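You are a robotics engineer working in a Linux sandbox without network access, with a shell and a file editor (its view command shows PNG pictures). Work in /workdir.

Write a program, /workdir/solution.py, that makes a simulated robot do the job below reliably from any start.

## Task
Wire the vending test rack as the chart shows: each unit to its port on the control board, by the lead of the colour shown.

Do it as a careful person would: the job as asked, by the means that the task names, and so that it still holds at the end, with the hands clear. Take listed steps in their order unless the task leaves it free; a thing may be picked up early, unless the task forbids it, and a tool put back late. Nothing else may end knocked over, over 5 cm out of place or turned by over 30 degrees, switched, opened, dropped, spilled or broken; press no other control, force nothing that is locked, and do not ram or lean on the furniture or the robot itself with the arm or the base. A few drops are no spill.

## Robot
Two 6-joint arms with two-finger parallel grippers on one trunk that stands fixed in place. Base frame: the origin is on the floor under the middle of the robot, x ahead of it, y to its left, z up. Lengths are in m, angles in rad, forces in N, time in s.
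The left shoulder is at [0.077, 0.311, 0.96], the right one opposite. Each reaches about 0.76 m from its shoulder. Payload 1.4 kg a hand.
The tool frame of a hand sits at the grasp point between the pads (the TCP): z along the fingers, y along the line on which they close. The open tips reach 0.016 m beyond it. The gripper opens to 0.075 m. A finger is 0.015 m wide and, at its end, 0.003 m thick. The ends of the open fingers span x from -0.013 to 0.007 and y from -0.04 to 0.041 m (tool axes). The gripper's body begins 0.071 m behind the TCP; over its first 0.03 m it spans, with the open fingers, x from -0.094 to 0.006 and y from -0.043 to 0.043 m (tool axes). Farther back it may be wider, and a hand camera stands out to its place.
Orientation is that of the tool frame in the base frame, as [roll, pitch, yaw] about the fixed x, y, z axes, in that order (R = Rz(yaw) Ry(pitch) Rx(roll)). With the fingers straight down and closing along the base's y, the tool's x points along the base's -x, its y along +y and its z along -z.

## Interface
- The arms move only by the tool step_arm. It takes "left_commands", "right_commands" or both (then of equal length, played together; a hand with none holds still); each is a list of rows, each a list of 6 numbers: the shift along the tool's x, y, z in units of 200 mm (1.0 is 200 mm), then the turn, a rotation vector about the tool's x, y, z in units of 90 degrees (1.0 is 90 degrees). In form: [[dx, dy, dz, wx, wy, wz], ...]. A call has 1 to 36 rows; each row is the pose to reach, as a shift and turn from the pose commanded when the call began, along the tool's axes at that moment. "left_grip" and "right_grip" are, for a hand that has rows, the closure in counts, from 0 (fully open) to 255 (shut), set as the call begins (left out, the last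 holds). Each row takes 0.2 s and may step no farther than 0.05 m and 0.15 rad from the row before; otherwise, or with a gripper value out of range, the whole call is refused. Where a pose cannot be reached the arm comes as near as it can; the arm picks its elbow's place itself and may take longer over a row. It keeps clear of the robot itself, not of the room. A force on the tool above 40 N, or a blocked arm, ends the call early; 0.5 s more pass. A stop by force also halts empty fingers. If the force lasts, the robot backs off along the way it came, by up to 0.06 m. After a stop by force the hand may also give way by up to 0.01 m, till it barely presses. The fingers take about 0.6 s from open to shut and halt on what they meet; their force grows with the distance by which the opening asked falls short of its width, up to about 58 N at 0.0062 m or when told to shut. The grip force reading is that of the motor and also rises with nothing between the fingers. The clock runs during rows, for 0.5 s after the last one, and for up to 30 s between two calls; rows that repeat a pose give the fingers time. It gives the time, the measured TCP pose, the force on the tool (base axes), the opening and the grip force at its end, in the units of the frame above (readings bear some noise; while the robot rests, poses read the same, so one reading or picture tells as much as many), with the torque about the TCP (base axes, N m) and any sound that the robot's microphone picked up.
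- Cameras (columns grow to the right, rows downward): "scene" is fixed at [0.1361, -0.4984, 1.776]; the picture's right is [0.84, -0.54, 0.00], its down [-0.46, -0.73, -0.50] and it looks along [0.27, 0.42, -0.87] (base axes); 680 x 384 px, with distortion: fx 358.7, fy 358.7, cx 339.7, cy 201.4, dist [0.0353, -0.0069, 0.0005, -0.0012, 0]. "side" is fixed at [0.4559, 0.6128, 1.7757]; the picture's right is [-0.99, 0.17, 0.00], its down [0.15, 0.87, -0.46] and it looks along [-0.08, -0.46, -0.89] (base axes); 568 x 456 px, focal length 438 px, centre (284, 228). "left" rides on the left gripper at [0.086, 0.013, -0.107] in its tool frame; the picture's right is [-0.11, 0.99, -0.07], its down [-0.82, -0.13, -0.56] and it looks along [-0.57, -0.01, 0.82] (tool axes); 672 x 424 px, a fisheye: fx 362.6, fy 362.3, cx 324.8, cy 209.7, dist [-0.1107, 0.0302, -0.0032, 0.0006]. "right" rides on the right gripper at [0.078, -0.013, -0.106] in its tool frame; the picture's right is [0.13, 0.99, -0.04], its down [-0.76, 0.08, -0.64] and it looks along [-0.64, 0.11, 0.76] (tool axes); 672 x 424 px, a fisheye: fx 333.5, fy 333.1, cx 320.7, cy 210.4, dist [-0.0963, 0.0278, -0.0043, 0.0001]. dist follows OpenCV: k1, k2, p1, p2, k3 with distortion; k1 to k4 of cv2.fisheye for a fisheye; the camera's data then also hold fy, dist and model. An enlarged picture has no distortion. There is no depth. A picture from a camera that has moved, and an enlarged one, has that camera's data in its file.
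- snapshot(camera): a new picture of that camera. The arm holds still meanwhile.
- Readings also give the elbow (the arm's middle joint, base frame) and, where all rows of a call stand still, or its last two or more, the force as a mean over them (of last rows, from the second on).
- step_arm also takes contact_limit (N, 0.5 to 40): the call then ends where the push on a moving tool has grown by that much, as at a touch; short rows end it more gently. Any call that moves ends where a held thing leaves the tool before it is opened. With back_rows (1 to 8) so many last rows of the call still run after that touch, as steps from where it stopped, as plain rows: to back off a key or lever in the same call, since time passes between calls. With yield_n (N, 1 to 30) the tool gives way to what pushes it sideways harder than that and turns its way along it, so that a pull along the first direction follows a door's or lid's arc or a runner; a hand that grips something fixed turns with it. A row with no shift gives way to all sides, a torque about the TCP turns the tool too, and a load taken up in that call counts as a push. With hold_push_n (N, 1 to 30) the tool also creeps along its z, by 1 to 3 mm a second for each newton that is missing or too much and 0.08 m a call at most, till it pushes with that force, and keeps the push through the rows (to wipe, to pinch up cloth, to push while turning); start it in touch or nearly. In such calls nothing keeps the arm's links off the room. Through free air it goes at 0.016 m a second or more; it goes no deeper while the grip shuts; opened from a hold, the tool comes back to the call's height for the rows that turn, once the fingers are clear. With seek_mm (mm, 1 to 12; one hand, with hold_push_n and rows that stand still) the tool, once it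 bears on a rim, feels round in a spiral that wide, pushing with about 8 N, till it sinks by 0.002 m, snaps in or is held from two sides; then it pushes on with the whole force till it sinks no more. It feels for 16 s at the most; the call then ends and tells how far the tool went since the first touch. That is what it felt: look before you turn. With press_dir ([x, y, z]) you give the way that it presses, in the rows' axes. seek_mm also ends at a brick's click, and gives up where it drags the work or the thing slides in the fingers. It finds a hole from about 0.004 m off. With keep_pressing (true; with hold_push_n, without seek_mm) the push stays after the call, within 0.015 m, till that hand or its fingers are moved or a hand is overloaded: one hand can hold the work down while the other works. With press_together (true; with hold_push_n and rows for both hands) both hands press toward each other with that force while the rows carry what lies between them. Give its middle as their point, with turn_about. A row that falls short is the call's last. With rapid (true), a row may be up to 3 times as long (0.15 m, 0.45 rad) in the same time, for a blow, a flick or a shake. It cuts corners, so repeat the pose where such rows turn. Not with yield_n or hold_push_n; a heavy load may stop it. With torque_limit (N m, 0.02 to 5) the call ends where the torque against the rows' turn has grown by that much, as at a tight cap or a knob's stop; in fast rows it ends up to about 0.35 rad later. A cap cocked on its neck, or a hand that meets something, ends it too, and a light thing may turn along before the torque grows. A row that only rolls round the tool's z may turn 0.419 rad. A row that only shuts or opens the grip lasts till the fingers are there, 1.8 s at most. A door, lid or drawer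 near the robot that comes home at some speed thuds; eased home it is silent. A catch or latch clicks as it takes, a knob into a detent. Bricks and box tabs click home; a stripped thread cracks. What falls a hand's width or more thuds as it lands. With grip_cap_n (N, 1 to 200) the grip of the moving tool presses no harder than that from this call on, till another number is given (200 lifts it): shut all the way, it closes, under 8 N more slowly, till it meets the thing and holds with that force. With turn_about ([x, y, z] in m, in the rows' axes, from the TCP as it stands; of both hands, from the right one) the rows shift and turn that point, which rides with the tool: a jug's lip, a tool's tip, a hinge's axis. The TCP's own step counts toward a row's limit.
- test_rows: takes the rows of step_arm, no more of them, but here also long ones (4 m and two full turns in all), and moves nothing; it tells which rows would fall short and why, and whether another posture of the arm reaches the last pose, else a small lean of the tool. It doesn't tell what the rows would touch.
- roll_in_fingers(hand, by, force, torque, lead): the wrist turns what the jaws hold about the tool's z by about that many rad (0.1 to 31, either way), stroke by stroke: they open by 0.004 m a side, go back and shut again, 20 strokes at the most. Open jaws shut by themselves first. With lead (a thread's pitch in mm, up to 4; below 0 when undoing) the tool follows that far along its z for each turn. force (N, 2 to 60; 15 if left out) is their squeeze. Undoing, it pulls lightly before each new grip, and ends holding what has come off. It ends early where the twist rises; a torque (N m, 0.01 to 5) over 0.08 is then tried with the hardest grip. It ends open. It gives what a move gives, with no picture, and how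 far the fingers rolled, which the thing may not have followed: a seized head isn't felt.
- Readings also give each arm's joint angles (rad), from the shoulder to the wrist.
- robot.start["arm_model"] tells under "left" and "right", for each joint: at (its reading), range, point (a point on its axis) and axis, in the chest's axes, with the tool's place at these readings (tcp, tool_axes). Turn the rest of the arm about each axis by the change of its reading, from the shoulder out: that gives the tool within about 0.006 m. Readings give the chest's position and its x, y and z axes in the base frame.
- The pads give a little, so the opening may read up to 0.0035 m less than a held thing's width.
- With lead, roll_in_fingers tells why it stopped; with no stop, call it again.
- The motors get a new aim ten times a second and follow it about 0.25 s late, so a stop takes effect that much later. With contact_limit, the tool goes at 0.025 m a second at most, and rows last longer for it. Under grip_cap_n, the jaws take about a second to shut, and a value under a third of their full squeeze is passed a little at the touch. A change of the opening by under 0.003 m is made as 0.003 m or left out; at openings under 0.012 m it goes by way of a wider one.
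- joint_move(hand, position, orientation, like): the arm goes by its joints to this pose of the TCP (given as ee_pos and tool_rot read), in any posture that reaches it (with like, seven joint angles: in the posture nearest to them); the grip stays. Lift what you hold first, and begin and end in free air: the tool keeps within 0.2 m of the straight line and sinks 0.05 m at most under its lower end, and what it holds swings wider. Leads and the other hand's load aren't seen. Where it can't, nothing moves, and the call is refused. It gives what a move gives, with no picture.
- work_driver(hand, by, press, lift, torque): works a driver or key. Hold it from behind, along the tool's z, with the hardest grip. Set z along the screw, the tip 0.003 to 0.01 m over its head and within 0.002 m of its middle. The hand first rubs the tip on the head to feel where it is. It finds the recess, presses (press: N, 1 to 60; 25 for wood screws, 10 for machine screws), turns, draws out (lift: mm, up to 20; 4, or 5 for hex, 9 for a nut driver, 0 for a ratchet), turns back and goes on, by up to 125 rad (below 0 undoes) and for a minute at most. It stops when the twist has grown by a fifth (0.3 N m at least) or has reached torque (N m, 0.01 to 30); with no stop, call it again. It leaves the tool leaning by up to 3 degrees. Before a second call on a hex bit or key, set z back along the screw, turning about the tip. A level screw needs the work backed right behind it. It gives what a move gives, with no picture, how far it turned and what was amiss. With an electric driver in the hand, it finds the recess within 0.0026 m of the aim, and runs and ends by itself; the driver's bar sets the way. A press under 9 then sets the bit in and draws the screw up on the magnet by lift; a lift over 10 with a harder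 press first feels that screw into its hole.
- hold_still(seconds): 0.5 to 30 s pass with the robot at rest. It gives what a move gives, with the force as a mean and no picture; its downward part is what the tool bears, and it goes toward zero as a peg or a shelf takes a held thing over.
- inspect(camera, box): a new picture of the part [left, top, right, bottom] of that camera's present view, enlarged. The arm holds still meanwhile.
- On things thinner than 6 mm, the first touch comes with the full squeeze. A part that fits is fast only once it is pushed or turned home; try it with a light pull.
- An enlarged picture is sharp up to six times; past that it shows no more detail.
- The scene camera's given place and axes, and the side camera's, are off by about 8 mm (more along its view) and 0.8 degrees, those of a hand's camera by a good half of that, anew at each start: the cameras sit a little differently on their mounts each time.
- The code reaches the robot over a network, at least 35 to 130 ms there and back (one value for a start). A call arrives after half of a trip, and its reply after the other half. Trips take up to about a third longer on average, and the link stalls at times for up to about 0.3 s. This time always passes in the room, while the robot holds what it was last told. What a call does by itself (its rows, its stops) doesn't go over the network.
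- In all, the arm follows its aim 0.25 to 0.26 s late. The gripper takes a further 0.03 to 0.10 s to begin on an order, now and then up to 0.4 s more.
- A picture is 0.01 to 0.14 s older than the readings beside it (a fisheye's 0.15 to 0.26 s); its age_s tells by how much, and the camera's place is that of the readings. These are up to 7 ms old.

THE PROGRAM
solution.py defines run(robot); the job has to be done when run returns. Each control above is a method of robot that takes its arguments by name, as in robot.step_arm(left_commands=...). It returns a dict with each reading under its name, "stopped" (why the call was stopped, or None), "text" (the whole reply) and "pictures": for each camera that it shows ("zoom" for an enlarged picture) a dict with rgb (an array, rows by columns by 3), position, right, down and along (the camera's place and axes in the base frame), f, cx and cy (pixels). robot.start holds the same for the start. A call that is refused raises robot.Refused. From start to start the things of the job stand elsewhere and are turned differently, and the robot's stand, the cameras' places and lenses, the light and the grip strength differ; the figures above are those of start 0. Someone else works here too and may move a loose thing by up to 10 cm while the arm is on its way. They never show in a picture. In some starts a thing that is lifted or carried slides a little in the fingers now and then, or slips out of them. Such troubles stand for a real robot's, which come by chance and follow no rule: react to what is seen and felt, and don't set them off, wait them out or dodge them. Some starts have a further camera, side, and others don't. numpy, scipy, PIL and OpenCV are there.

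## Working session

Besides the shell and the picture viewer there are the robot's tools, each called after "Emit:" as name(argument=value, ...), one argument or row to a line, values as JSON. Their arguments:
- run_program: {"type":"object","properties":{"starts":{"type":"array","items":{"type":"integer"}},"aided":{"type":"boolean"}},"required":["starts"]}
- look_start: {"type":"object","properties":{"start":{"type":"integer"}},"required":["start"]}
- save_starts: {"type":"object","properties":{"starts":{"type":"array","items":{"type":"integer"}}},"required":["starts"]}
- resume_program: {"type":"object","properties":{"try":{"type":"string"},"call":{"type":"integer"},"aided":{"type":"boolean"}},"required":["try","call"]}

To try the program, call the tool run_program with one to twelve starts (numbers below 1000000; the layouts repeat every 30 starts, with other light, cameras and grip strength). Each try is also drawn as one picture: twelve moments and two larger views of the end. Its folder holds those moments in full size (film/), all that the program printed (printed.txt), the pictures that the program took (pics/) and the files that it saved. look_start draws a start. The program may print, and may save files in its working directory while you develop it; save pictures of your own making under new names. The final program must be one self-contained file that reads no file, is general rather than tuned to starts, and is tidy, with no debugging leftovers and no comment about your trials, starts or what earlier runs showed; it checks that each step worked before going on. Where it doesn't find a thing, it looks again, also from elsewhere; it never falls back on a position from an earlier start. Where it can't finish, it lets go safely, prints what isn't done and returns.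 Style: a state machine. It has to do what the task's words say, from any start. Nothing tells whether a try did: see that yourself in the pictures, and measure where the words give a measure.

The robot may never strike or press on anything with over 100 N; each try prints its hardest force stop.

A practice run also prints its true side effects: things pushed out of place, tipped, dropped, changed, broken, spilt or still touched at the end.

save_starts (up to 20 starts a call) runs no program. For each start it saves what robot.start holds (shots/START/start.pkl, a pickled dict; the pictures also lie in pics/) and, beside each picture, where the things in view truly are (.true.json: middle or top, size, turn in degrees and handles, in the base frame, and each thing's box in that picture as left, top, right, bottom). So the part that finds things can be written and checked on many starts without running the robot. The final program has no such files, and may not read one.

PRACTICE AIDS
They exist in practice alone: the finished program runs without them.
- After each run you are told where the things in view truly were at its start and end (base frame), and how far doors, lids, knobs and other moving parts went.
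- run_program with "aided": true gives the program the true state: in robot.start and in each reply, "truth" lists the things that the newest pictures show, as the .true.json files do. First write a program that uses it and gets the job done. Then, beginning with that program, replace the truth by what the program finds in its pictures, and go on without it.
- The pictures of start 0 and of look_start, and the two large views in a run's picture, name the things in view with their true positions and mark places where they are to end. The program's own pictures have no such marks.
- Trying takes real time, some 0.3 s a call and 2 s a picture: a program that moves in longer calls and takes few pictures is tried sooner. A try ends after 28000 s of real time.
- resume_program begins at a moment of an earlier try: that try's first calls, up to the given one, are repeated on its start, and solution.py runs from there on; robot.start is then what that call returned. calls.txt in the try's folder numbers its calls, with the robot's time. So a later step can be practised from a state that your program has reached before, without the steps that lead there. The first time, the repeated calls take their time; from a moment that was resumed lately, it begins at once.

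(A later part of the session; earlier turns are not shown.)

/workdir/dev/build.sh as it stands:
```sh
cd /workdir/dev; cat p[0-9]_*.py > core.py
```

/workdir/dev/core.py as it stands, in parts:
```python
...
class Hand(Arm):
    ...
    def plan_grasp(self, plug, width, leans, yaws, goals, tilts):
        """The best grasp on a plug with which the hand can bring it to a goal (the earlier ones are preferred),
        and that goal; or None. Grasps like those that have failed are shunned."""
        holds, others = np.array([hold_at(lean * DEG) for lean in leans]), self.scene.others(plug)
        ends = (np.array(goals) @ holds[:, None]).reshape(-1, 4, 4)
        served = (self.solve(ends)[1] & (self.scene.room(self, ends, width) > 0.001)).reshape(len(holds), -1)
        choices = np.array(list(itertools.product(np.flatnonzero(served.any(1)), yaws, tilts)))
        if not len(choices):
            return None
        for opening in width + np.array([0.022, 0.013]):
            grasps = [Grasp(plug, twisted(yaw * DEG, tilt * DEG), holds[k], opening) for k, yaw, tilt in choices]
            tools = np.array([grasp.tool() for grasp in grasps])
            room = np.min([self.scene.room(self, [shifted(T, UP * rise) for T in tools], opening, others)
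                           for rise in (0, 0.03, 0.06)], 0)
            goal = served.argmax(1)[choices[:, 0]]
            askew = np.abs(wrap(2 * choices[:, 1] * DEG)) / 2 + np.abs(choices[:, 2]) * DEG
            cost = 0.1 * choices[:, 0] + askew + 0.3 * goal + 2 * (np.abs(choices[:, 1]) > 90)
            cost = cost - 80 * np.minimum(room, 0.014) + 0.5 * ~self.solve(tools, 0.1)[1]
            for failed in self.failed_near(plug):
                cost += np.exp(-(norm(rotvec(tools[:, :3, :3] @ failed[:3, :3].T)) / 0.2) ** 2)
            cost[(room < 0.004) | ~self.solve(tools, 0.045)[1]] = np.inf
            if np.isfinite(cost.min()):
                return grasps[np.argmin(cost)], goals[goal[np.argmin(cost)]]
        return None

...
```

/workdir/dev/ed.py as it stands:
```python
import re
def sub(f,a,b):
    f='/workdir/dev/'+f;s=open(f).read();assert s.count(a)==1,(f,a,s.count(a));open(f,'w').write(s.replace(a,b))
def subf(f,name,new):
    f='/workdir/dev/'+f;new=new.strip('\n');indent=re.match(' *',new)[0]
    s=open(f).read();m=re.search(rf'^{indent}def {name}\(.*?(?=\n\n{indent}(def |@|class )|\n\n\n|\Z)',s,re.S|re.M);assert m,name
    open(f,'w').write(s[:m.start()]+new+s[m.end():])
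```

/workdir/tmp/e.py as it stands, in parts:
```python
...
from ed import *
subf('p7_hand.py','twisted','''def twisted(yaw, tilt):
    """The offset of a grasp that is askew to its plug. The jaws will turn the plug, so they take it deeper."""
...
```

```bash
cd /workdir && cat dev/p5_arm.py dev/p6_scene.py; cat dev/dbg.py; cat tmp/s.sh
```

```text
# ---------------------------------------------------------------------------------------------- the arms

OPEN = 0.075
JOINT_GIVE = np.array([0, 0.04, 0.025, 0.02, 0, 0])
STIFFNESS = np.array([80.0, 80.0, 80.0, 10.0, 10.0, 10.0])
CAMERA_FIELD = np.array([0.85, 0.62])
FINGERTIPS = np.array([[0.004, -0.039, 0.016], [0.004, 0.039, 0.016]])


class Chain:
    """Forward and inverse kinematics of one arm, for many poses at once."""

    def __init__(self, model, chest):
        self.used = [k for k, axis in enumerate(model["axis"]) if norm(np.array(axis)) > 0.5]
        self.rest = np.array(model["at"])[self.used]
        self.low, self.high = np.array(model["range"])[self.used].T
        self.points = apply(chest, np.array(model["point"])[self.used])
        self.axes = unit(np.array(model["axis"])[self.used]) @ chest[:3, :3].T
        self.tool = chest @ pose(model["tcp"], Rotation.from_matrix(np.array(model["tool_axes"]).T).as_matrix())

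    def forward(self, angles):
        """Tool poses, joint places and joint axes for rows of joint angles."""
        R, shift = np.tile(np.eye(3), (len(angles), 1, 1)), np.zeros((len(angles), 3))
        places, axes = [], []
        for point, axis, turn in zip(self.points, self.axes, (angles - self.rest).T):
            places.append(R @ point + shift)
            axes.append(R @ axis)
            K = np.cross(np.eye(3), axis)
            R = R @ (np.eye(3) + np.sin(turn)[:, None, None] * K + (1 - np.cos(turn))[:, None, None] * (K @ K))
            shift = places[-1] - R @ point
        tools = np.tile(np.eye(4), (len(angles), 1, 1))
        tools[:, :3, :3], tools[:, :3, 3] = R, shift
        return tools @ self.tool, np.stack(places, 1), np.stack(axes, 1)

    def sag(self, angles):
        """How far each joint gives under the hand's weight."""
        tools, places, axes = self.forward(angles)
        weight_at = (places[:, -1] + tools[:, :3, 3]) / 2
        return (np.cross(weight_at[:, None] - places, -UP) * axes).sum(2) * JOINT_GIVE

    def solve(self, targets, margin=0.0, near=None):
        """Joint angles for tool poses, and whether each is reached with the elbow bent and off the limits."""
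        targets = np.array(targets).reshape(-1, 4, 4)
        upper_arm, forearm = unit(np.diff(self.points[1:4], axis=0))
        low, high = self.low + margin, self.high - margin
        low[2] = self.rest[2] - np.arccos(upper_arm @ forearm) + max(0.03, 0.2 + 3 * margin)
        angles = np.broadcast_to(np.clip(self.rest if near is None else near, low, high), (len(targets), 6))
        for _ in range(40):
            tools, places, axes = self.forward(angles)
            shift = targets[:, :3, 3] - tools[:, :3, 3]
            turn = rotvec(targets[:, :3, :3] @ tools[:, :3, :3].transpose(0, 2, 1))
            error = np.concatenate([shift, 0.25 * turn], 1)
            Jt = np.concatenate([np.cross(axes, tools[:, None, :3, 3] - places), 0.25 * axes], 2)
            damping = (1e-5 + 0.02 * norm(error))[:, None, None] * np.eye(6)
            for _ in range(2):
                step = np.linalg.solve(Jt @ Jt.transpose(0, 2, 1) + damping, Jt @ error[..., None])[..., 0]
                Jt[np.where(step < 0, angles <= low, angles >= high)] = 0
            angles = np.clip(angles + step * np.minimum(1, 0.5 / (norm(step) + 1e-9))[:, None], low, high)
            if norm(step).max() < 2e-5:
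                break
        return angles, norm(error) < 1e-3


def picture_pose(picture):
    axes = np.array([picture["right"], picture["down"], picture["along"]], float).T
    return pose(picture["position"], Rotation.from_matrix(axes).as_matrix())


class Arm:
    """One arm with its camera. All poses that go in and out are the hand's true ones, in the rack's frame.

    They differ from the readings by the joints' offsets and sag; the offsets and the rack's place are learnt
    from sights of the rack.
    """

    def __init__(self, robot, name):
        self.robot, self.name, self.partner = robot, name, None
        self.side = 1 if name == "left" else -1
        start = robot.start
        self.chain = Chain(start["arm_model"][name], pose(start["chest position"], np.array(start["chest axes"]).T))
        self.base, self.offsets, self.snaps, self.thuds = np.eye(4), np.zeros(6), 0, 0
        self.read(start)
        self.command, self.command_known = self.angles.copy(), True
        self.lens = {key: value for key, value in start["pictures"][name].items() if key != "rgb"}
        self.given_mount = inv(self.reading) @ picture_pose(self.lens)
        self.mount = self.given_mount.copy()

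    def read(self, reply):
        rotation = Rotation.from_euler("xyz", reply[self.name + "_tool_rot"]).as_matrix()
        self.angles = np.array(reply[self.name + "_joint angles"])[self.chain.used]
        self.take_reading(pose(reply[self.name + "_ee_pos"], rotation))
        self.force = self.base[:3, :3] @ reply[self.name + "_contact_force"]
        self.width = reply[self.name + "_width"]
        self.listen(reply)

    def listen(self, reply):
        heard = reply.get("heard") or ""
        self.snaps += "snap" in heard
        self.thuds += "thud" in heard

    def take_reading(self, reading):
        self.reading = reading
        self.angles = self.chain.solve(reading, -0.2, self.angles)[0][0]

    def true_pose(self, angles):
        angles = np.atleast_2d(angles)
        return self.base @ self.chain.forward(angles + self.offsets + self.chain.sag(angles))[0]

    def solve(self, poses, margin=0.03):
        """The motor angles that put the hand at each pose, and whether the arm can take them."""
        true_angles, reached = self.chain.solve(inv(self.base) @ np.array(poses), -0.1)
        angles = true_angles - self.offsets
        angles -= self.chain.sag(angles - self.chain.sag(angles))
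        allowed, within = self.chain.solve(self.chain.forward(angles)[0], margin, angles + 1e-3)
        return allowed, reached & within

    @property
    def tool(self):
        return self.true_pose(self.angles)[0]

    @property
    def aim(self):
        return self.true_pose(self.command)[0]

    @property
    def lag(self):
        return norm((self.aim - self.tool)[:3, 3])

    @property
    def shoulder(self):
        return apply(self.base, self.chain.points[1])

    def stretch(self, place):
        return norm((place - self.shoulder)[:2])

    def calibrate(self, sights):
        """Fits the rack's place and the joints' offsets to pairs of motor angles and camera poses."""
        angles, cameras = (np.array(column) for column in zip(*sights))
        rough = cameras[0] @ inv(self.chain.forward(angles[:1])[0][0] @ self.mount)
        mount = self.mount
        spread = np.r_[0.004, 0.004, 1e-4, 0.01, 0.01, 0.06, 0.06, 0.06, [0.001] * 3, [0.008] * 3]

        def misfit(x):
            self.base = level(x[:3], x[3]) @ pose(rotation=rot([x[4], x[5], 0]))
            self.offsets, self.mount = x[6:12], nudged(mount, x[12:18])
            errors = [np.r_[difference(T @ self.mount, camera)] for T, camera in zip(self.true_pose(angles), cameras)]
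            return np.r_[(errors / np.repeat([0.0015, 0.004], 3)).ravel(), x[4:] / spread]

        fit = least_squares(misfit, np.r_[rough[:3, 3], heading_of(rough), np.zeros(14)], loss="soft_l1")
        return np.median(np.abs(misfit(fit.x))) < 2

    def centre_camera(self, views):
        """Corrects the camera's place on the hand by the open fingertips, which stay dark in all the views."""
        brightest = cv2.GaussianBlur(np.max([view.rgb.max(2) for view in views], 0), (0, 0), 0.7)
        view = View(dict(rgb=views[0].rgb, f=views[0].f, cx=views[0].centre[0], cy=views[0].centre[1]), self.mount)
        span = 0.14 * view.f
        across, ahead = np.meshgrid(np.arange(-span, span, 0.25), np.arange(-1.5 * span, span, 0.25))
        tips = []
        for tip in FINGERTIPS:
            pixel = view.project(tip)
            forward = unit(pixel - view.project(tip + [0, 0.003 * np.sign(tip[1]), -0.02]))
            grid = pixel + ahead[..., None] * forward + across[..., None] * [-forward[1], forward[0]]
            patch = sample(brightest, grid)
            dark, light = np.percentile(patch, [2, 60])
            labels, count = ndimage.label(patch < 0.55 * dark + 0.45 * light)
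            if not count:
                return False
            finger = labels == 1 + np.argmax(np.bincount(labels.ravel())[1:])
            tips.append(grid[finger & (ahead > ahead[finger].max() - 0.005 * view.f)].mean(0))
        fit = least_squares(lambda shift: (view.project(FINGERTIPS - shift) - tips).ravel(), np.zeros(3))
        if norm(fit.x) > 0.035 or norm(fit.fun) > 0.02 * view.f:
            return False
        self.mount = shifted(self.mount, fit.x)
        return True

    def within_reach(self, T):
        """This pose, drawn toward the shoulder as far as it takes to reach it."""
        inward = unit((self.shoulder - T[:3, 3]) * [1, 1, 0])
        poses = [shifted(T, inward * shift) for shift in np.arange(0, 0.25, 0.01)]
        return poses[np.argmax(self.solve(poses)[1])]

    def drive(self, path, width=None, **options):
        """Runs through motor angles, with a row for each or more. Gives why the robot stopped early, or None."""
        if width is not None:
            options[self.name + "_grip"] = int(round(255 * (1 - width / OPEN)))
        path = np.array([self.command, *path])
        for _ in range(2):
            poses = self.chain.forward(path)[0]
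            counts = [len(between(A, B, 0.045, 0.14)) for A, B in zip(poses, poses[1:])]
            path = np.vstack([path[0], *[np.linspace(a, b, n + 1)[1:] for a, b, n in zip(path, path[1:], counts)]])
        for first in range(1, len(path), 36):
            part = path[first:first + 36]
            steps = inv(self.chain.forward(self.command[None])[0][0]) @ self.chain.forward(part)[0]
            rows = [[*map(float, T[:3, 3] / 0.2), *map(float, rotvec(T[:3, :3]) / (np.pi / 2))] for T in steps]
            reply = self.robot.step_arm(**{self.name + "_commands": rows}, **options)
            self.read(reply)
            self.partner.read(reply)
            self.command = part[-1]
            if "out of reach" in reply["text"]:
                self.command, self.command_known = self.angles, False
            if reply["stopped"]:
                for arm in (self, self.partner):
                    arm.command, arm.command_known = arm.angles, False
                return reply["stopped"]
        return None

    def restate(self):
        """Rows count from the pose last commanded. Where the robot has altered that, it is given anew, close by
        and with the joints off their limits."""
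        angles, like = self.chain.solve(self.reading, 0.08, self.angles)[0], np.zeros(7)
        like[self.chain.used], target = angles[0], self.chain.forward(angles)[0][0]
        orientation = Rotation.from_matrix(target[:3, :3]).as_euler("xyz")
        with contextlib.suppress(self.robot.Refused):
            self.read(self.robot.joint_move(hand=self.name, position=target[:3, 3].tolist(),
                                            orientation=orientation.tolist(), like=like.tolist()))
            self.command, self.command_known = angles[0], True

    def move(self, *waypoints, step=0.04, rest=0, **options):
        """Goes along straight lines through the waypoints and stands for rest rows."""
        poses = route([self.aim, *waypoints], step)
        return self.drive(self.solve(poses + poses[-1:] * rest, 0.01)[0], **options)

    def grip(self, width):
        self.drive([self.command] * 3, width=width)

    def correct(self, target, step=0.015):
        """Goes to a pose close by, allowing for how far friction leaves the hand from its aim."""
        shift, turn = difference(self.tool, self.aim)
        share = 1 / max(1, norm(shift) / 0.008, norm(turn) / 0.04)
        self.move(pose(target[:3, 3] + share * shift, rot(share * turn) @ target[:3, :3]), step=step, rest=1)

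    def settle(self, target, within):
        """Corrects till the hand rests this near to a pose. False if something holds it back."""
        for _ in range(3):
            self.correct(target)
            if norm((target - self.tool)[:3, 3]) < within or self.lag > 0.014:
                break
        return norm((target - self.tool)[:3, 3]) < within + 0.005

    def loaded(self, target, point, force):
        """The motor angles at which the soft joints hold the hand at a pose while a point of it exerts a force."""
        angles = self.solve([target], 0.01)[0][0]
        _, places, axes = self.chain.forward((angles + self.offsets)[None])
        leverage = np.cross(axes[0], apply(inv(self.base), point) - places[0]) @ self.base[:3, :3].T
        return angles + leverage @ force / STIFFNESS

    def look(self, target, half_width):
        """A picture round a point; half_width is the tangent of half the angle that it spans."""
        local = apply(inv(self.tool @ self.mount), target)
        wanted = local[:2] / max(local[2], 1e-3)
        middle = np.clip(wanted, -CAMERA_FIELD, CAMERA_FIELD)
        off = norm(unit(np.r_[wanted, 1]) - unit(np.r_[middle, 1]))
        return self.picture(middle, max(half_width, min(half_width + off, 0.7)))

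    def picture(self, middle, half_width):
        lens = self.lens
        K = np.array([[lens["f"], 0, lens["cx"]], [0, lens.get("fy", lens["f"]), lens["cy"]], [0, 0, 1]])
        ends = np.add(middle, [[[-half_width, 0], [half_width, 0]]])
        (left, row_a), (right, row_b) = cv2.fisheye.distortPoints(ends, K, np.array(lens["dist"], float))[0]
        row = int(np.clip((row_a + row_b) / 2, 8, 415))
        left = int(np.clip(left, 0, 640))
        box = [left, row - 8, int(np.clip(right, left + 24, 672)), row + 8]
        reply = self.robot.inspect(camera=self.name, box=box)
        picture = reply["pictures"]["zoom"]
        self.listen(reply)
        self.take_reading(picture_pose(picture) @ inv(self.given_mount))
        return View(picture, self.tool @ self.mount)


# ---------------------------------------------------------------------------------------------- room for the hand

FINGER_PROFILE = np.array([[-0.094, -0.070], [-0.094, -0.061], [-0.077, -0.057], [-0.057, -0.047], [-0.040, -0.033],
                           [-0.023, -0.015], [-0.013, 0], [0, 0.016], [0.006, 0.016], [0.006, 0], [0.006, -0.02],
                           [0.006, -0.045], [0.006, -0.070]])
FINGER_BACK = np.array([[x, z] for z, front in ((-0.066, -0.09), (-0.054, -0.065), (-0.04, -0.04), (-0.025, -0.025))
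                        for x in np.arange(-0.007, front, -0.013)])


def hand_spheres(arm, width):
    """Middles (in the tool's frame) and radii of spheres that stand for fingers, gripper body and camera."""
    profile = np.concatenate([FINGER_PROFILE, (FINGER_PROFILE[1:] + FINGER_PROFILE[:-1]) / 2, FINGER_BACK])
    fingers = [[x, sign * (width / 2 + np.interp(-z, [-0.016, 0, 0.06], [0.003, 0.006, 0.025])), z, 0]
               for x, z in profile for sign in (-1, 1)]
    body = itertools.product((-0.072, -0.044, -0.016), (-0.022, 0.022), (-0.093, -0.125), [0.024])
    wrist = [[-0.044, 0, z, 0.04] for z in (-0.16, -0.2, -0.24)] + [[-0.135, 0, -0.17, 0.055]]
    camera = np.linspace([*apply(arm.mount, [0, 0, -0.02]), 0.024], [0, 0, -0.13, 0.012], 5)
    spheres = np.array([*fingers, *body, *wrist, *camera])
    return spheres[:, :3], spheres[:, 3]


def box_distance(points, frame, boxes):
    """The distance from each point to the nearest of these boxes (below zero: inside it)."""
    local = apply(inv(frame), points).astype(np.float32)
    nearest = np.inf
    for low, high in boxes.astype(np.float32):
        out = np.maximum(low - local, local - high)
        nearest = np.minimum(nearest, norm(np.maximum(out, 0)) + np.minimum(out.max(-1), 0))
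    return nearest


def seat(socket):
    """The pose of a plug that is home in this socket."""
    return pose([-BODY_HALF, SOCKETS[socket], SOCKET_HEIGHT])


class Scene:
    """What is known of the things round the rack."""

    def __init__(self):
        self.chart = None
        self.table_middle, self.table_radius = np.zeros(3), 1.0
        self.loose = {colour: [] for colour in INKS}
        self.filled, self.sliding_force = set(), SLIDING_FORCE

    def fixtures(self):
        chart = [] if self.chart is None else [(self.chart, CHART_SHEET)]
        return [(np.eye(4), RACK_PARTS), *chart, *[(seat(socket), PLUG_BOX) for socket in self.filled]]

    def others(self, plug):
        return [other for plugs in self.loose.values() for other in plugs if other is not plug]

    def inside_edge(self, places):
        return self.table_radius - norm((places - self.table_middle)[..., :2])

    def on_bare_table(self, places):
        return (self.inside_edge(places) > 0) & (box_distance(places, np.eye(4), RACK_PARTS) > 0.004)

    def under_cable(self, place, but):
        """Whether the cable from a filled socket, other than these, runs over this place."""
        return place[0] < 0 and any(abs(place[1] - SOCKETS[socket]) < 0.036 for socket in self.filled - set(but))

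    def hidden(self, view, places):
        """Which places are behind the rack or the chart as this camera sees them."""
        hidden = np.zeros(len(places), bool)
        for frame, boxes in self.fixtures():
            local = apply(inv(frame), places)[:, None]
            sight = apply(inv(frame), view.camera[:3, 3]) - local
            crossings = (boxes.transpose(1, 0, 2)[:, None] - local) / np.where(sight == 0, 1e-9, sight)
            hidden |= (np.maximum(crossings.min(0).max(-1), 0) < np.minimum(crossings.max(0).min(-1), 1)).any(1)
        return hidden

    def room(self, arm, poses, width, plugs=()):
        """The gap between the hand, at each of these poses, and the rack, the chart and the plugs."""
        middles, radii = hand_spheres(arm, width)
        poses = np.asarray(poses)
        points = middles @ poses[:, :3, :3].transpose(0, 2, 1) + poses[:, None, :3, 3]
        things = self.fixtures() + [(plug, PLUG_BOX) for plug in plugs]
        gaps = [box_distance(points, *thing) for thing in things] + [points[..., 2] + 0.02 * (radii == 0)]
        return (np.min(gaps, 0) - radii).min(1)

    def carry_over(self, change):
        """Moves all that is known into the frame of a rack that stands elsewhere."""
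        self.chart = None if self.chart is None else change @ self.chart
        self.table_middle = apply(change, self.table_middle)
        self.loose = {colour: [change @ plug for plug in plugs] for colour, plugs in self.loose.items()}


from harness import *
import core,functools,traceback
from core import *
from exp import true_rack,true_plugs
def fmt(x):
    if isinstance(x,np.ndarray) and x.shape==(4,4): return show(x)
    if isinstance(x,(tuple,list)): return '('+', '.join(map(fmt,x))+')'
    if isinstance(x,(float,np.floating)): return '%.2f'%x
    if isinstance(x,Grasp): return f'twist {show(x.twist)[10:]} hold {show(x.hold)} open {x.opening:.3f} plug {show(x.plug)}'
    return str(x)
def spy(cls,name,extra=lambda s,*a:''):
    f=getattr(cls,name)
    @functools.wraps(f)
    def g(s,*a,**k):
        r=f(s,*a,**k);print('     ',name,fmt(r),extra(s,*a));return r
    setattr(cls,name,g)
spy(Hand,'confirm');spy(Hand,'plan_grasp');spy(Hand,'in_socket');spy(Hand,'measure_hold',lambda s,*a:f'w {s.width} {fmt(s.hold)}')
spy(Arm,'centre_camera',lambda s,*a:np.round((s.mount-s.given_mount)[:3,3]*1e3,1));spy(Arm,'calibrate',lambda s,*a:fmt(inv(s.base)))
spy(Hand,'sight_rack',lambda s,*a:'W '+fmt(inv(s.base)) if s.hold is None else fmt(s.held))
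spy(Hand,'press',lambda s,p,f,*a:f'F {f} {'snap'*s.snaps} read {np.round(s.force,1)} enc {fmt(s.held)} w {s.width}')
_d=Arm.drive
def drive(s,*a,**k):
    r=_d(s,*a,**k)
    if r or s.robot.last.get('heard'): print('      !!',s.name,r,s.robot.last.get('heard'),fmt(s.tool),np.round(s.force,1))
    fr=sys._getframe(1)
    if fr.f_code.co_name in('tip_rack','tug') and fr.f_locals['force']>8:print('      ',fr.f_code.co_name,fr.f_locals['force'],np.round(s.tool[:3,3]*1e3,1),'lag %.3f'%s.lag,np.round(s.force),s.width)
    return r
spy(Hand,'pull',lambda s,*a:np.round(s.tool[:3,3]*1e3));spy(Arm,'settle',lambda s,T,w:np.round((s.tool-T)[:3,3]*1e3,1))
Arm.drive=drive
def save(job,state):
    os.makedirs('st',exist_ok=True);robot=job.hands[0].robot
    for h in job.hands:h.robot=None
    pickle.dump((job,state.__name__),open(f'st/{robot.n:04d}.pkl','wb'))
    for h in job.hands:h.robot=robot
def loop(job,state,stop=lambda job,state:False):
    robot=job.hands[0].robot;t0=time.time();last=-1
    while state and not stop(job,state):
        tr=''
        if robot.rack and job.lead: tr=fmt(true_plugs(robot.truth,job.lead.colour,true_rack([robot.rack])))
        print(f'[{robot.n}] t={robot.clock:.0f} rt={time.time()-t0:.0f}',state.__name__.upper(),job.lead and job.lead.colour,job.socket,tr if state.__name__ in('plan','enter','choose_lead','check','drag','put_back') else '')
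        if robot.n!=last: save(job,state)
        last=robot.n
        try: state=state()
        except Exception: traceback.print_exc(file=sys.stdout);break
    print('END',sorted(job.scene.filled),len(job.scene.filled))
def run(robot,stop=lambda job,state:False):
    sys.stdout=open('out.txt','w',1)
    job=Job(Proxy(robot));loop(job,job.calibrate,stop)
def patch(job):
    if not hasattr(job,'latched'):
        job.latched=set(job.scene.filled);job.repushes=dict.fromkeys(SOCKETS,0)
        for h in job.hands:h.snaps=0;h.failed_grasps=[]
    for h in job.hands:h.__dict__.setdefault('off_rack',None);h.__dict__.setdefault('askew',False);h.__dict__.setdefault('thuds',0);h.__dict__.setdefault('command_known',True)
    job.hands[1].partner,job.hands[0].partner=job.hands;job.scene.__dict__.setdefault('sliding_force',14)
    for l in job.leads:l.__dict__.setdefault('tippings',0);l.__dict__.setdefault('caught',False);l.__dict__.setdefault('falls',0);l.__dict__.setdefault('propped',False)
    return job
def restore(robot,run,n):
    sys.stdout=open('out.txt','w',1)
    job,name=pickle.load(open(f'/workdir/runs/{run}/st/{n:04d}.pkl','rb'));robot=Proxy(robot,n)
    for h in job.hands:h.robot=robot
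    return patch(job),getattr(job,name,None)
python3 /workdir/tmp/sum.py "$@" | grep -vE "^    [a-z]+@[0-9]+:( l-*PHcL)? lPH?caeuR\([A-Z]+,1[0-9]\) lPcaeuR\([A-Z]+,1[0-9]\)(R{10}<finish>)?$" | sed -e "s/'B', 'BILLS', 'C', 'COINS', 'D', 'DISPLAY', 'E', 'KEYPAD', 'MOTOR'\]/OK/" -e 's/ FINISH.*S\b//'
```

```bash
cd /workdir/dev && python3 - <<'E'
from ed import *
sub('p7_hand.py','for rise in (0, 0.03, 0.06)], 0)','for rise in (0, 0.01, 0.02, 0.03, 0.045, 0.06)], 0)')
E
sh build.sh; awk 'length>120' core.py; python3 -c "import core"; cp stub_full.py ../solution.py; cat ../solution.py
```

```text
import sys,time
sys.path.insert(0,'/workdir/dev')
import dbg,core
def run(robot):
    t=time.time(); dbg.run(robot,lambda job,state:time.time()-t>3000)
```

Emit:
run_program(
  starts=[6,66,126,306,38,68,98,89,1,70,8,29],
  aided=true,
)

```text
start 6: the program ran to its end; ended at 848 s after 717 calls; force stops 0; side effects: none; picture: runs/067_start6/film.png
truly, at the start (base frame, m): yellow lead middle [0.66, 0.441, 0.737]; yellow plug middle [0.768, 0.442, 0.741], turned -109.0 degrees; yellow plug middle [0.745, 0.375, 0.741], turned -109.0 degrees; blue lead middle [0.393, 0.116, 0.737]; blue plug middle [0.471, 0.156, 0.741], turned -86.0 degrees; blue plug middle [0.476, 0.087, 0.741], turned -86.0 degrees; green lead middle [0.388, -0.105, 0.737]; green plug middle [0.472, -0.077, 0.741], turned -94.0 degrees; green plug middle [0.467, -0.147, 0.741], turned -94.0 degrees; white lead middle [0.563, -0.254, 0.737]; white plug middle [0.677, -0.256, 0.742], turned -109.0 degrees; white plug middle [0.653, -0.323, 0.741], turned -109.0 degrees; red lead middle [0.577, -0.366, 0.737]; red plug middle [0.693, -0.399, 0.741], turned -123.0 degrees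; red plug middle [0.656, -0.458, 0.741], turned -123.0 degrees
truly, at the end (base frame, m): yellow lead middle [0.431, 0.198, 0.756]; yellow plug middle [0.519, 0.297, 0.779], turned -88.0 degrees; yellow plug middle [0.518, 0.097, 0.779], turned -92.0 degrees; blue lead middle [0.439, 0.173, 0.768]; blue plug middle [0.519, 0.208, 0.779], turned -90.0 degrees; blue plug middle [0.519, 0.138, 0.779], turned -90.0 degrees; green lead middle [0.436, -0.06, 0.768]; green plug middle [0.517, -0.026, 0.779], turned -91.0 degrees; green plug middle [0.516, -0.096, 0.779], turned -91.0 degrees; white lead middle [0.441, -0.061, 0.754]; white plug middle [0.516, 0.056, 0.779], turned -90.0 degrees; white plug middle [0.513, -0.177, 0.779], turned -91.0 degrees; red lead middle [0.422, -0.116, 0.756]; red plug middle [0.516, 0.015, 0.779], turned -90.0 degrees; red plug middle [0.513, -0.249, 0.779], turned -90.0 degrees

start 66: the program ran to its end; ended at 1358 s after 1213 calls; force stops 0; side effects: none; picture: runs/067_start66/film.png
truly, at the start (base frame, m): yellow lead middle [0.66, 0.441, 0.74]; yellow plug middle [0.768, 0.442, 0.745], turned -109.0 degrees; yellow plug middle [0.745, 0.375, 0.745], turned -109.0 degrees; blue lead middle [0.393, 0.116, 0.741]; blue plug middle [0.471, 0.156, 0.745], turned -86.0 degrees; blue plug middle [0.476, 0.087, 0.745], turned -86.0 degrees; green lead middle [0.388, -0.105, 0.741]; green plug middle [0.472, -0.077, 0.745], turned -94.0 degrees; green plug middle [0.467, -0.147, 0.745], turned -94.0 degrees; white lead middle [0.563, -0.254, 0.74]; white plug middle [0.677, -0.256, 0.745], turned -109.0 degrees; white plug middle [0.653, -0.323, 0.745], turned -109.0 degrees; red lead middle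 [0.577, -0.366, 0.74]; red plug middle [0.693, -0.399, 0.745], turned -123.0 degrees; red plug middle [0.656, -0.458, 0.745], turned -123.0 degrees
truly, at the end (base frame, m): yellow lead middle [0.467, 0.206, 0.76]; yellow plug middle [0.559, 0.3, 0.782], turned -91.0 degrees; yellow plug middle [0.549, 0.101, 0.783], turned -95.0 degrees; blue lead middle [0.473, 0.18, 0.772]; blue plug middle [0.555, 0.211, 0.783], turned -93.0 degrees; blue plug middle [0.551, 0.141, 0.783], turned -93.0 degrees; green lead middle [0.46, -0.052, 0.772]; green plug middle [0.542, -0.022, 0.783], turned -94.0 degrees; green plug middle [0.538, -0.092, 0.783], turned -94.0 degrees; white lead middle [0.568, -0.305, 0.744]; white plug middle [0.682, -0.252, 0.746], turned -102.0 degrees; white plug middle [0.617, -0.369, 0.745], turned 13.0 degrees; red lead middle [0.444, -0.109, 0.758]; red plug middle [0.543, 0.018, 0.783], turned -92.0 degrees; red plug middle [0.529, -0.245, 0.783], turned -93.0 degrees

start 126: the program ran to its end; ended at 887 s after 805 calls; force stops 0; side effects: none; picture: runs/067_start126/film.png
truly, at the start (base frame, m): yellow lead middle [0.612, 0.493, 0.746]; yellow plug middle [0.72, 0.494, 0.75], turned -109.0 degrees; yellow plug middle [0.697, 0.427, 0.75], turned -109.0 degrees; blue lead middle [0.345, 0.168, 0.746]; blue plug middle [0.423, 0.208, 0.75], turned -86.0 degrees; blue plug middle [0.428, 0.139, 0.75], turned -86.0 degrees; green lead middle [0.34, -0.053, 0.746]; green plug middle [0.424, -0.025, 0.75], turned -94.0 degrees; green plug middle [0.419, -0.095, 0.75], turned -94.0 degrees; white lead middle [0.515, -0.202, 0.746]; white plug middle [0.629, -0.204, 0.751], turned -109.0 degrees; white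 plug middle [0.605, -0.271, 0.75], turned -109.0 degrees; red lead middle [0.529, -0.314, 0.746]; red plug middle [0.645, -0.347, 0.75], turned -123.0 degrees; red plug middle [0.608, -0.406, 0.75], turned -123.0 degrees; vending test rack middle [0.531, 0.082, 0.806], turned -91.0 degrees
truly, at the end (base frame, m): yellow lead middle [0.38, 0.254, 0.765]; yellow plug middle [0.471, 0.35, 0.788], turned -90.0 degrees; yellow plug middle [0.463, 0.15, 0.788], turned -94.0 degrees; blue lead middle [0.386, 0.228, 0.778]; blue plug middle [0.468, 0.261, 0.788], turned -92.0 degrees; blue plug middle [0.465, 0.19, 0.788], turned -92.0 degrees; green lead middle [0.377, -0.005, 0.777]; green plug middle [0.459, 0.027, 0.788], turned -93.0 degrees; green plug middle [0.456, -0.043, 0.788], turned -92.0 degrees; white lead middle [0.384, 0.0, 0.762]; white plug middle [0.46, 0.108, 0.788], turned -91.0 degrees; white plug middle [0.452, -0.124, 0.788], turned -93.0 degrees; red lead middle [0.362, -0.061, 0.765]; red plug middle [0.459, 0.067, 0.788], turned -91.0 degrees; red plug middle [0.449, -0.196, 0.788], turned -92.0 degrees

start 306: the program ran to its end; ended at 792 s after 716 calls; force stops 0; side effects: none; picture: runs/067_start306/film.png
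truly, at the start (base frame, m): yellow lead middle [0.66, 0.441, 0.739]; yellow plug middle [0.768, 0.442, 0.744], turned -109.0 degrees; yellow plug middle [0.745, 0.375, 0.744], turned -109.0 degrees; blue lead middle [0.393, 0.116, 0.74]; blue plug middle [0.471, 0.156, 0.744], turned -86.0 degrees; blue plug middle [0.476, 0.087, 0.744], turned -86.0 degrees; green lead middle [0.388, -0.105, 0.74]; green plug middle [0.472, -0.077, 0.744], turned -94.0 degrees; green plug middle [0.467, -0.147, 0.744], turned -94.0 degrees; white lead middle [0.563, -0.254, 0.739]; white plug middle [0.677, -0.256, 0.744], turned -109.0 degrees; white plug middle [0.653, -0.323, 0.744], turned -109.0 degrees; red lead middle [0.577, -0.366, 0.739]; red plug middle [0.693, -0.399, 0.744], turned -123.0 degrees; red plug middle [0.656, -0.458, 0.744], turned -123.0 degrees
truly, at the end (base frame, m): yellow lead middle [0.432, 0.199, 0.759]; yellow plug middle [0.52, 0.297, 0.781], turned -89.0 degrees; yellow plug middle [0.517, 0.098, 0.782], turned -92.0 degrees; blue lead middle [0.438, 0.174, 0.771]; blue plug middle [0.519, 0.208, 0.781], turned -91.0 degrees; blue plug middle [0.518, 0.138, 0.781], turned -91.0 degrees; green lead middle [0.434, -0.059, 0.771]; green plug middle [0.515, -0.026, 0.781], turned -91.0 degrees; green plug middle [0.514, -0.096, 0.781], turned -91.0 degrees; white lead middle [0.439, -0.061, 0.756]; white plug middle [0.515, 0.056, 0.781], turned -90.0 degrees; white plug middle [0.511, -0.177, 0.781], turned -92.0 degrees; red lead middle [0.42, -0.115, 0.758]; red plug middle [0.514, 0.015, 0.781], turned -90.0 degrees; red plug middle [0.509, -0.249, 0.782], turned -90.0 degrees

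start 38: the program ran to its end; ended at 1647 s after 1178 calls; force stops 1, the hardest at 40 N; side effects: none; picture: runs/067_start38/film.png
truly, at the start (base frame, m): yellow lead middle [0.696, 0.332, 0.736]; yellow plug middle [0.804, 0.328, 0.74], turned -111.0 degrees; yellow plug middle [0.779, 0.263, 0.74], turned -111.0 degrees; blue lead middle [0.425, 0.111, 0.736]; blue plug middle [0.507, 0.145, 0.74], turned -91.0 degrees; blue plug middle [0.506, 0.075, 0.74], turned -91.0 degrees; green lead middle [0.427, -0.12, 0.736]; green plug middle [0.509, -0.086, 0.74], turned -91.0 degrees; green plug middle [0.508, -0.156, 0.74], turned -91.0 degrees; white lead middle [0.683, -0.268, 0.736]; white plug middle [0.789, -0.227, 0.74], turned -87.0 degrees; white plug middle [0.793, -0.297, 0.74], turned -87.0 degrees; red lead middle [0.645, -0.521, 0.733]; red plug middle [0.748, -0.458, 0.74], turned -75.0 degrees; red plug middle [0.766, -0.526, 0.74], turned -75.0 degrees
truly, at the end (base frame, m): yellow lead middle [0.477, 0.174, 0.769]; yellow plug middle [0.551, 0.276, 0.778], turned -86.0 degrees; yellow plug middle [0.567, 0.076, 0.778], turned -86.0 degrees; blue lead middle [0.494, 0.124, 0.774]; blue plug middle [0.558, 0.186, 0.778], turned -87.0 degrees; blue plug middle [0.563, 0.116, 0.778], turned -84.0 degrees; green lead middle [0.498, -0.088, 0.768]; green plug middle [0.576, -0.047, 0.778], turned -86.0 degrees; green plug middle [0.581, -0.117, 0.779], turned -86.0 degrees; white lead middle [0.697, -0.266, 0.736]; white plug middle [0.789, -0.227, 0.74], turned -87.0 degrees; white plug middle [0.819, -0.295, 0.74], turned -88.0 degrees; red lead middle [0.489, -0.144, 0.755]; red plug middle [0.571, -0.007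, 0.778], turned -85.0 degrees; red plug middle [0.591, -0.269, 0.779], turned -86.0 degrees

start 68: the program ran to its end; ended at 847 s after 780 calls; force stops 1, the hardest at 40 N; side effects: none; picture: runs/067_start68/film.png
truly, at the start (base frame, m): yellow lead middle [0.696, 0.332, 0.734]; yellow plug middle [0.804, 0.328, 0.738], turned -111.0 degrees; yellow plug middle [0.779, 0.263, 0.738], turned -111.0 degrees; blue lead middle [0.425, 0.111, 0.734]; blue plug middle [0.507, 0.145, 0.738], turned -91.0 degrees; blue plug middle [0.506, 0.075, 0.738], turned -91.0 degrees; green lead middle [0.427, -0.12, 0.734]; green plug middle [0.509, -0.086, 0.738], turned -91.0 degrees; green plug middle [0.508, -0.156, 0.738], turned -91.0 degrees; white lead middle [0.683, -0.268, 0.734]; white plug middle [0.789, -0.227, 0.738], turned -87.0 degrees; white plug middle [0.793, -0.297, 0.738], turned -87.0 degrees; red lead middle [0.645, -0.521, 0.731]; red plug middle [0.748, -0.458, 0.738], turned -75.0 degrees; red plug middle [0.766, -0.526, 0.738], turned -75.0 degrees; vending test rack middle [0.604, 0.018, 0.794], turned -91.0 degrees
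truly, at the end (base frame, m): yellow lead middle [0.459, 0.187, 0.751]; yellow plug middle [0.548, 0.286, 0.776], turned -92.0 degrees; yellow plug middle [0.543, 0.086, 0.776], turned -94.0 degrees; blue lead middle [0.465, 0.162, 0.765]; blue plug middle [0.546, 0.196, 0.776], turned -91.0 degrees; blue plug middle [0.545, 0.126, 0.776], turned -91.0 degrees; green lead middle [0.461, -0.071, 0.765]; green plug middle [0.542, -0.038, 0.776], turned -91.0 degrees; green plug middle [0.541, -0.108, 0.776], turned -91.0 degrees; white lead middle [0.453, -0.064, 0.756]; white plug middle [0.542, 0.044, 0.776], turned -90.0 degrees; white plug middle [0.538, -0.189, 0.776], turned -91.0 degrees; red lead middle [0.446, -0.127, 0.753]; red plug middle [0.54, 0.003, 0.776], turned -90.0 degrees; red plug middle [0.536, -0.261, 0.776], turned -91.0 degrees

start 98: the program ran to its end; ended at 1118 s after 935 calls; force stops 1, the hardest at 46 N; side effects: none; picture: runs/067_start98/film.png
truly, at the start (base frame, m): yellow lead middle [0.696, 0.332, 0.742]; yellow plug middle [0.804, 0.328, 0.746], turned -111.0 degrees; yellow plug middle [0.779, 0.263, 0.746], turned -111.0 degrees; blue lead middle [0.425, 0.111, 0.742]; blue plug middle [0.507, 0.145, 0.746], turned -91.0 degrees; blue plug middle [0.506, 0.075, 0.746], turned -91.0 degrees; green lead middle [0.427, -0.12, 0.742]; green plug middle [0.509, -0.086, 0.746], turned -91.0 degrees; green plug middle [0.508, -0.156, 0.746], turned -91.0 degrees; white lead middle [0.683, -0.268, 0.742]; white plug middle [0.789, -0.227, 0.746], turned -87.0 degrees; white plug middle [0.793, -0.297, 0.746], turned -87.0 degrees; red lead middle [0.645, -0.521, 0.739]; red plug middle [0.748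, -0.458, 0.746], turned -75.0 degrees; red plug middle [0.766, -0.526, 0.746], turned -75.0 degrees
truly, at the end (base frame, m): yellow lead middle [0.463, 0.187, 0.758]; yellow plug middle [0.548, 0.287, 0.784], turned -92.0 degrees; yellow plug middle [0.543, 0.086, 0.784], turned -92.0 degrees; blue lead middle [0.465, 0.163, 0.774]; blue plug middle [0.546, 0.196, 0.784], turned -91.0 degrees; blue plug middle [0.545, 0.126, 0.784], turned -91.0 degrees; green lead middle [0.459, -0.072, 0.772]; green plug middle [0.541, -0.038, 0.784], turned -91.0 degrees; green plug middle [0.539, -0.108, 0.784], turned -91.0 degrees; white lead middle [0.455, -0.059, 0.762]; white plug middle [0.541, 0.044, 0.784], turned -91.0 degrees; white plug middle [0.535, -0.189, 0.784], turned -90.0 degrees; red lead middle [0.446, -0.126, 0.761]; red plug middle [0.54, 0.003, 0.784], turned -90.0 degrees; red plug middle [0.535, -0.261, 0.784], turned -91.0 degrees

start 89: the program ran to its end; ended at 864 s after 730 calls; force stops 0; side effects: none; picture: runs/067_start89/film.png
truly, at the start (base frame, m): yellow lead middle [0.655, 0.146, 0.736]; yellow plug middle [0.72, 0.233, 0.741], turned -55.0 degrees; yellow plug middle [0.759, 0.175, 0.741], turned -55.0 degrees; blue lead middle [0.406, 0.049, 0.737]; blue plug middle [0.486, 0.087, 0.741], turned -88.0 degrees; blue plug middle [0.488, 0.017, 0.741], turned -88.0 degrees; green lead middle [0.387, -0.231, 0.737]; green plug middle [0.463, -0.185, 0.741], turned -82.0 degrees; green plug middle [0.473, -0.255, 0.741], turned -82.0 degrees; white lead middle [0.639, -0.412, 0.736]; white plug middle [0.74, -0.345, 0.741], turned -98.0 degrees; white plug middle [0.73, -0.415, 0.741], turned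 -99.0 degrees; red lead middle [0.661, -0.611, 0.736]; red plug middle [0.744, -0.524, 0.741], turned -60.0 degrees; red plug middle [0.778, -0.585, 0.741], turned -60.0 degrees; vending test rack middle [0.583, -0.08, 0.797], turned -89.0 degrees
truly, at the end (base frame, m): yellow lead middle [0.442, 0.076, 0.763]; yellow plug middle [0.521, -0.014, 0.779], turned -90.0 degrees; yellow plug middle [0.519, 0.186, 0.779], turned -88.0 degrees; blue lead middle [0.44, 0.054, 0.773]; blue plug middle [0.52, 0.096, 0.779], turned -87.0 degrees; blue plug middle [0.521, 0.026, 0.778], turned -89.0 degrees; green lead middle [0.442, -0.173, 0.768]; green plug middle [0.523, -0.137, 0.778], turned -90.0 degrees; green plug middle [0.524, -0.207, 0.778], turned -90.0 degrees; white lead middle [0.438, -0.185, 0.756]; white plug middle [0.52, -0.056, 0.778], turned -89.0 degrees; white plug middle [0.523, -0.288, 0.778], turned -90.0 degrees; red lead middle [0.43, -0.229, 0.756]; red plug middle [0.521, -0.097, 0.778], turned -89.0 degrees; red plug middle [0.524, -0.361, 0.779], turned -89.0 degrees

start 1: the program ran to its end; ended at 1322 s after 1049 calls; force stops 0; side effects: none; picture: runs/067_start1/film.png
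truly, at the start (base frame, m): yellow lead middle [0.605, 0.386, 0.741]; yellow plug middle [0.684, 0.422, 0.745], turned -64.0 degrees; yellow plug middle [0.714, 0.359, 0.745], turned -64.0 degrees; blue lead middle [0.413, 0.141, 0.741]; blue plug middle [0.488, 0.188, 0.745], turned -82.0 degrees; blue plug middle [0.498, 0.118, 0.745], turned -82.0 degrees; green lead middle [0.427, -0.077, 0.741]; green plug middle [0.505, -0.036, 0.745], turned -85.0 degrees; green plug middle [0.511, -0.105, 0.745], turned -85.0 degrees; white lead middle [0.681, -0.253, 0.741]; white plug middle [0.785, -0.208, 0.745], turned -85.0 degrees; white plug middle [0.791, -0.278, 0.745], turned -85.0 degrees; red lead middle [0.76, -0.512, 0.731]; red plug middle [0.835, -0.422, 0.745], turned -55.0 degrees; red plug middle [0.876, -0.479, 0.745], turned -55.0 degrees
truly, at the end (base frame, m): yellow lead middle [0.464, 0.224, 0.767]; yellow plug middle [0.544, 0.312, 0.783], turned -86.0 degrees; yellow plug middle [0.549, 0.112, 0.783], turned -89.0 degrees; blue lead middle [0.469, 0.186, 0.768]; blue plug middle [0.547, 0.223, 0.783], turned -88.0 degrees; blue plug middle [0.549, 0.153, 0.783], turned -89.0 degrees; green lead middle [0.475, -0.048, 0.773]; green plug middle [0.554, -0.011, 0.783], turned -89.0 degrees; green plug middle [0.556, -0.081, 0.783], turned -88.0 degrees; white lead middle [0.465, -0.045, 0.761]; white plug middle [0.55, 0.071, 0.783], turned -87.0 degrees; white plug middle [0.556, -0.162, 0.783], turned -89.0 degrees; red lead middle [0.465, -0.104, 0.762]; red plug middle [0.551, 0.03, 0.783], turned 92.0 degrees; red plug middle [0.559, -0.234, 0.784], turned -88.0 degrees

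start 70: the program ran to its end; ended at 752 s after 681 calls; force stops 0; side effects: none; picture: runs/067_start70/film.png
truly, at the start (base frame, m): yellow lead middle [0.559, 0.531, 0.743]; yellow plug middle [0.666, 0.54, 0.747], turned -104.0 degrees; yellow plug middle [0.649, 0.473, 0.747], turned -104.0 degrees; blue lead middle [0.375, 0.258, 0.743]; blue plug middle [0.454, 0.296, 0.747], turned -87.0 degrees; blue plug middle [0.457, 0.227, 0.747], turned -87.0 degrees; green lead middle [0.394, 0.031, 0.743]; green plug middle [0.473, 0.07, 0.747], turned -87.0 degrees; green plug middle [0.478, 0.0, 0.747], turned -87.0 degrees; white lead middle [0.678, -0.189, 0.743]; white plug middle [0.782, -0.145, 0.747], turned -85.0 degrees; white plug middle [0.788, -0.215, 0.747], turned -85.0 degrees; red lead middle [0.684, -0.397, 0.741]; red plug middle [0.778, -0.322, 0.747], turned -68.0 degrees; red plug middle [0.804, -0.387, 0.747], turned -68.0 degrees
truly, at the end (base frame, m): yellow lead middle [0.405, 0.288, 0.763]; yellow plug middle [0.483, 0.395, 0.785], turned -83.0 degrees; yellow plug middle [0.501, 0.196, 0.785], turned -87.0 degrees; blue lead middle [0.414, 0.264, 0.775]; blue plug middle [0.491, 0.306, 0.785], turned -85.0 degrees; blue plug middle [0.496, 0.236, 0.785], turned -85.0 degrees; green lead middle [0.434, 0.031, 0.775]; green plug middle [0.512, 0.073, 0.785], turned -85.0 degrees; green plug middle [0.518, 0.003, 0.785], turned -85.0 degrees; white lead middle [0.425, 0.037, 0.762]; white plug middle [0.503, 0.154, 0.785], turned -84.0 degrees; white plug middle [0.523, -0.077, 0.785], turned -85.0 degrees; red lead middle [0.427, -0.025, 0.762]; red plug middle [0.506, 0.113, 0.785], turned -84.0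 degrees; red plug middle [0.53, -0.149, 0.785], turned -85.0 degrees

start 8: the program ran to its end; ended at 656 s after 590 calls; force stops 0; side effects: none; picture: runs/067_start8/film.png
truly, at the start (base frame, m): yellow lead middle [0.596, 0.333, 0.745]; yellow plug middle [0.704, 0.33, 0.749], turned -111.0 degrees; yellow plug middle [0.679, 0.264, 0.749], turned -111.0 degrees; blue lead middle [0.325, 0.113, 0.745]; blue plug middle [0.407, 0.146, 0.749], turned -91.0 degrees; blue plug middle [0.406, 0.076, 0.749], turned -91.0 degrees; green lead middle [0.327, -0.118, 0.745]; green plug middle [0.409, -0.084, 0.749], turned -91.0 degrees; green plug middle [0.408, -0.154, 0.749], turned -91.0 degrees; white lead middle [0.583, -0.266, 0.745]; white plug middle [0.689, -0.225, 0.749], turned -87.0 degrees; white plug middle [0.693, -0.295, 0.749], turned -87.0 degrees; red lead middle [0.545, -0.519, 0.742]; red plug middle [0.648, -0.456, 0.749], turned -75.0 degrees; red plug middle [0.666, -0.524, 0.749], turned -75.0 degrees; vending test rack middle [0.504, 0.02, 0.805], turned -91.0 degrees
truly, at the end (base frame, m): yellow lead middle [0.36, 0.188, 0.763]; yellow plug middle [0.447, 0.287, 0.787], turned -90.0 degrees; yellow plug middle [0.444, 0.087, 0.787], turned -92.0 degrees; blue lead middle [0.365, 0.165, 0.776]; blue plug middle [0.446, 0.198, 0.787], turned -91.0 degrees; blue plug middle [0.444, 0.128, 0.787], turned -91.0 degrees; green lead middle [0.36, -0.069, 0.776]; green plug middle [0.441, -0.036, 0.787], turned -91.0 degrees; green plug middle [0.44, -0.106, 0.787], turned -91.0 degrees; white lead middle [0.351, -0.067, 0.762]; white plug middle [0.441, 0.046, 0.787], turned -90.0 degrees; white plug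 middle [0.437, -0.187, 0.787], turned -92.0 degrees; red lead middle [0.346, -0.125, 0.764]; red plug middle [0.44, 0.005, 0.787], turned -90.0 degrees; red plug middle [0.435, -0.259, 0.787], turned -91.0 degrees

start 29: the program ran to its end; ended at 645 s after 576 calls; force stops 0; side effects: none; picture: runs/067_start29/film.png
truly, at the start (base frame, m): yellow lead middle [0.606, 0.246, 0.746]; yellow plug middle [0.67, 0.333, 0.75], turned -55.0 degrees; yellow plug middle [0.71, 0.275, 0.75], turned -55.0 degrees; blue lead middle [0.357, 0.149, 0.746]; blue plug middle [0.436, 0.187, 0.75], turned -88.0 degrees; blue plug middle [0.439, 0.117, 0.75], turned -88.0 degrees; green lead middle [0.338, -0.13, 0.746]; green plug middle [0.414, -0.085, 0.75], turned -82.0 degrees; green plug middle [0.423, -0.154, 0.75], turned -82.0 degrees; white lead middle [0.589, -0.312, 0.746]; white plug middle [0.69, -0.245, 0.75], turned -98.0 degrees; white plug middle [0.68, -0.315, 0.75], turned -99.0 degrees; red lead middle [0.611, -0.511, 0.745]; red plug middle [0.695, -0.424, 0.75], turned -60.0 degrees; red plug middle [0.729, -0.484, 0.75], turned -60.0 degrees; vending test rack middle [0.534, 0.02, 0.806], turned -89.0 degrees
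truly, at the end (base frame, m): yellow lead middle [0.385, 0.18, 0.763]; yellow plug middle [0.469, 0.286, 0.788], turned -88.0 degrees; yellow plug middle [0.471, 0.086, 0.788], turned -91.0 degrees; blue lead middle [0.39, 0.159, 0.777]; blue plug middle [0.47, 0.196, 0.788], turned -89.0 degrees; blue plug middle [0.471, 0.126, 0.788], turned -88.0 degrees; green lead middle [0.393, -0.073, 0.777]; green plug middle [0.472, -0.037, 0.788], turned -90.0 degrees; green plug middle [0.474, -0.107, 0.788], turned -90.0 degrees; white lead middle [0.389, -0.085, 0.765]; white plug middle [0.47, 0.044, 0.787], turned -89.0 degrees; white plug middle [0.473, -0.188, 0.787], turned -91.0 degrees; red lead middle [0.381, -0.128, 0.765]; red plug middle [0.471, 0.003, 0.788], turned -89.0 degrees; red plug middle [0.475, -0.26, 0.788], turned -89.0 degrees
```

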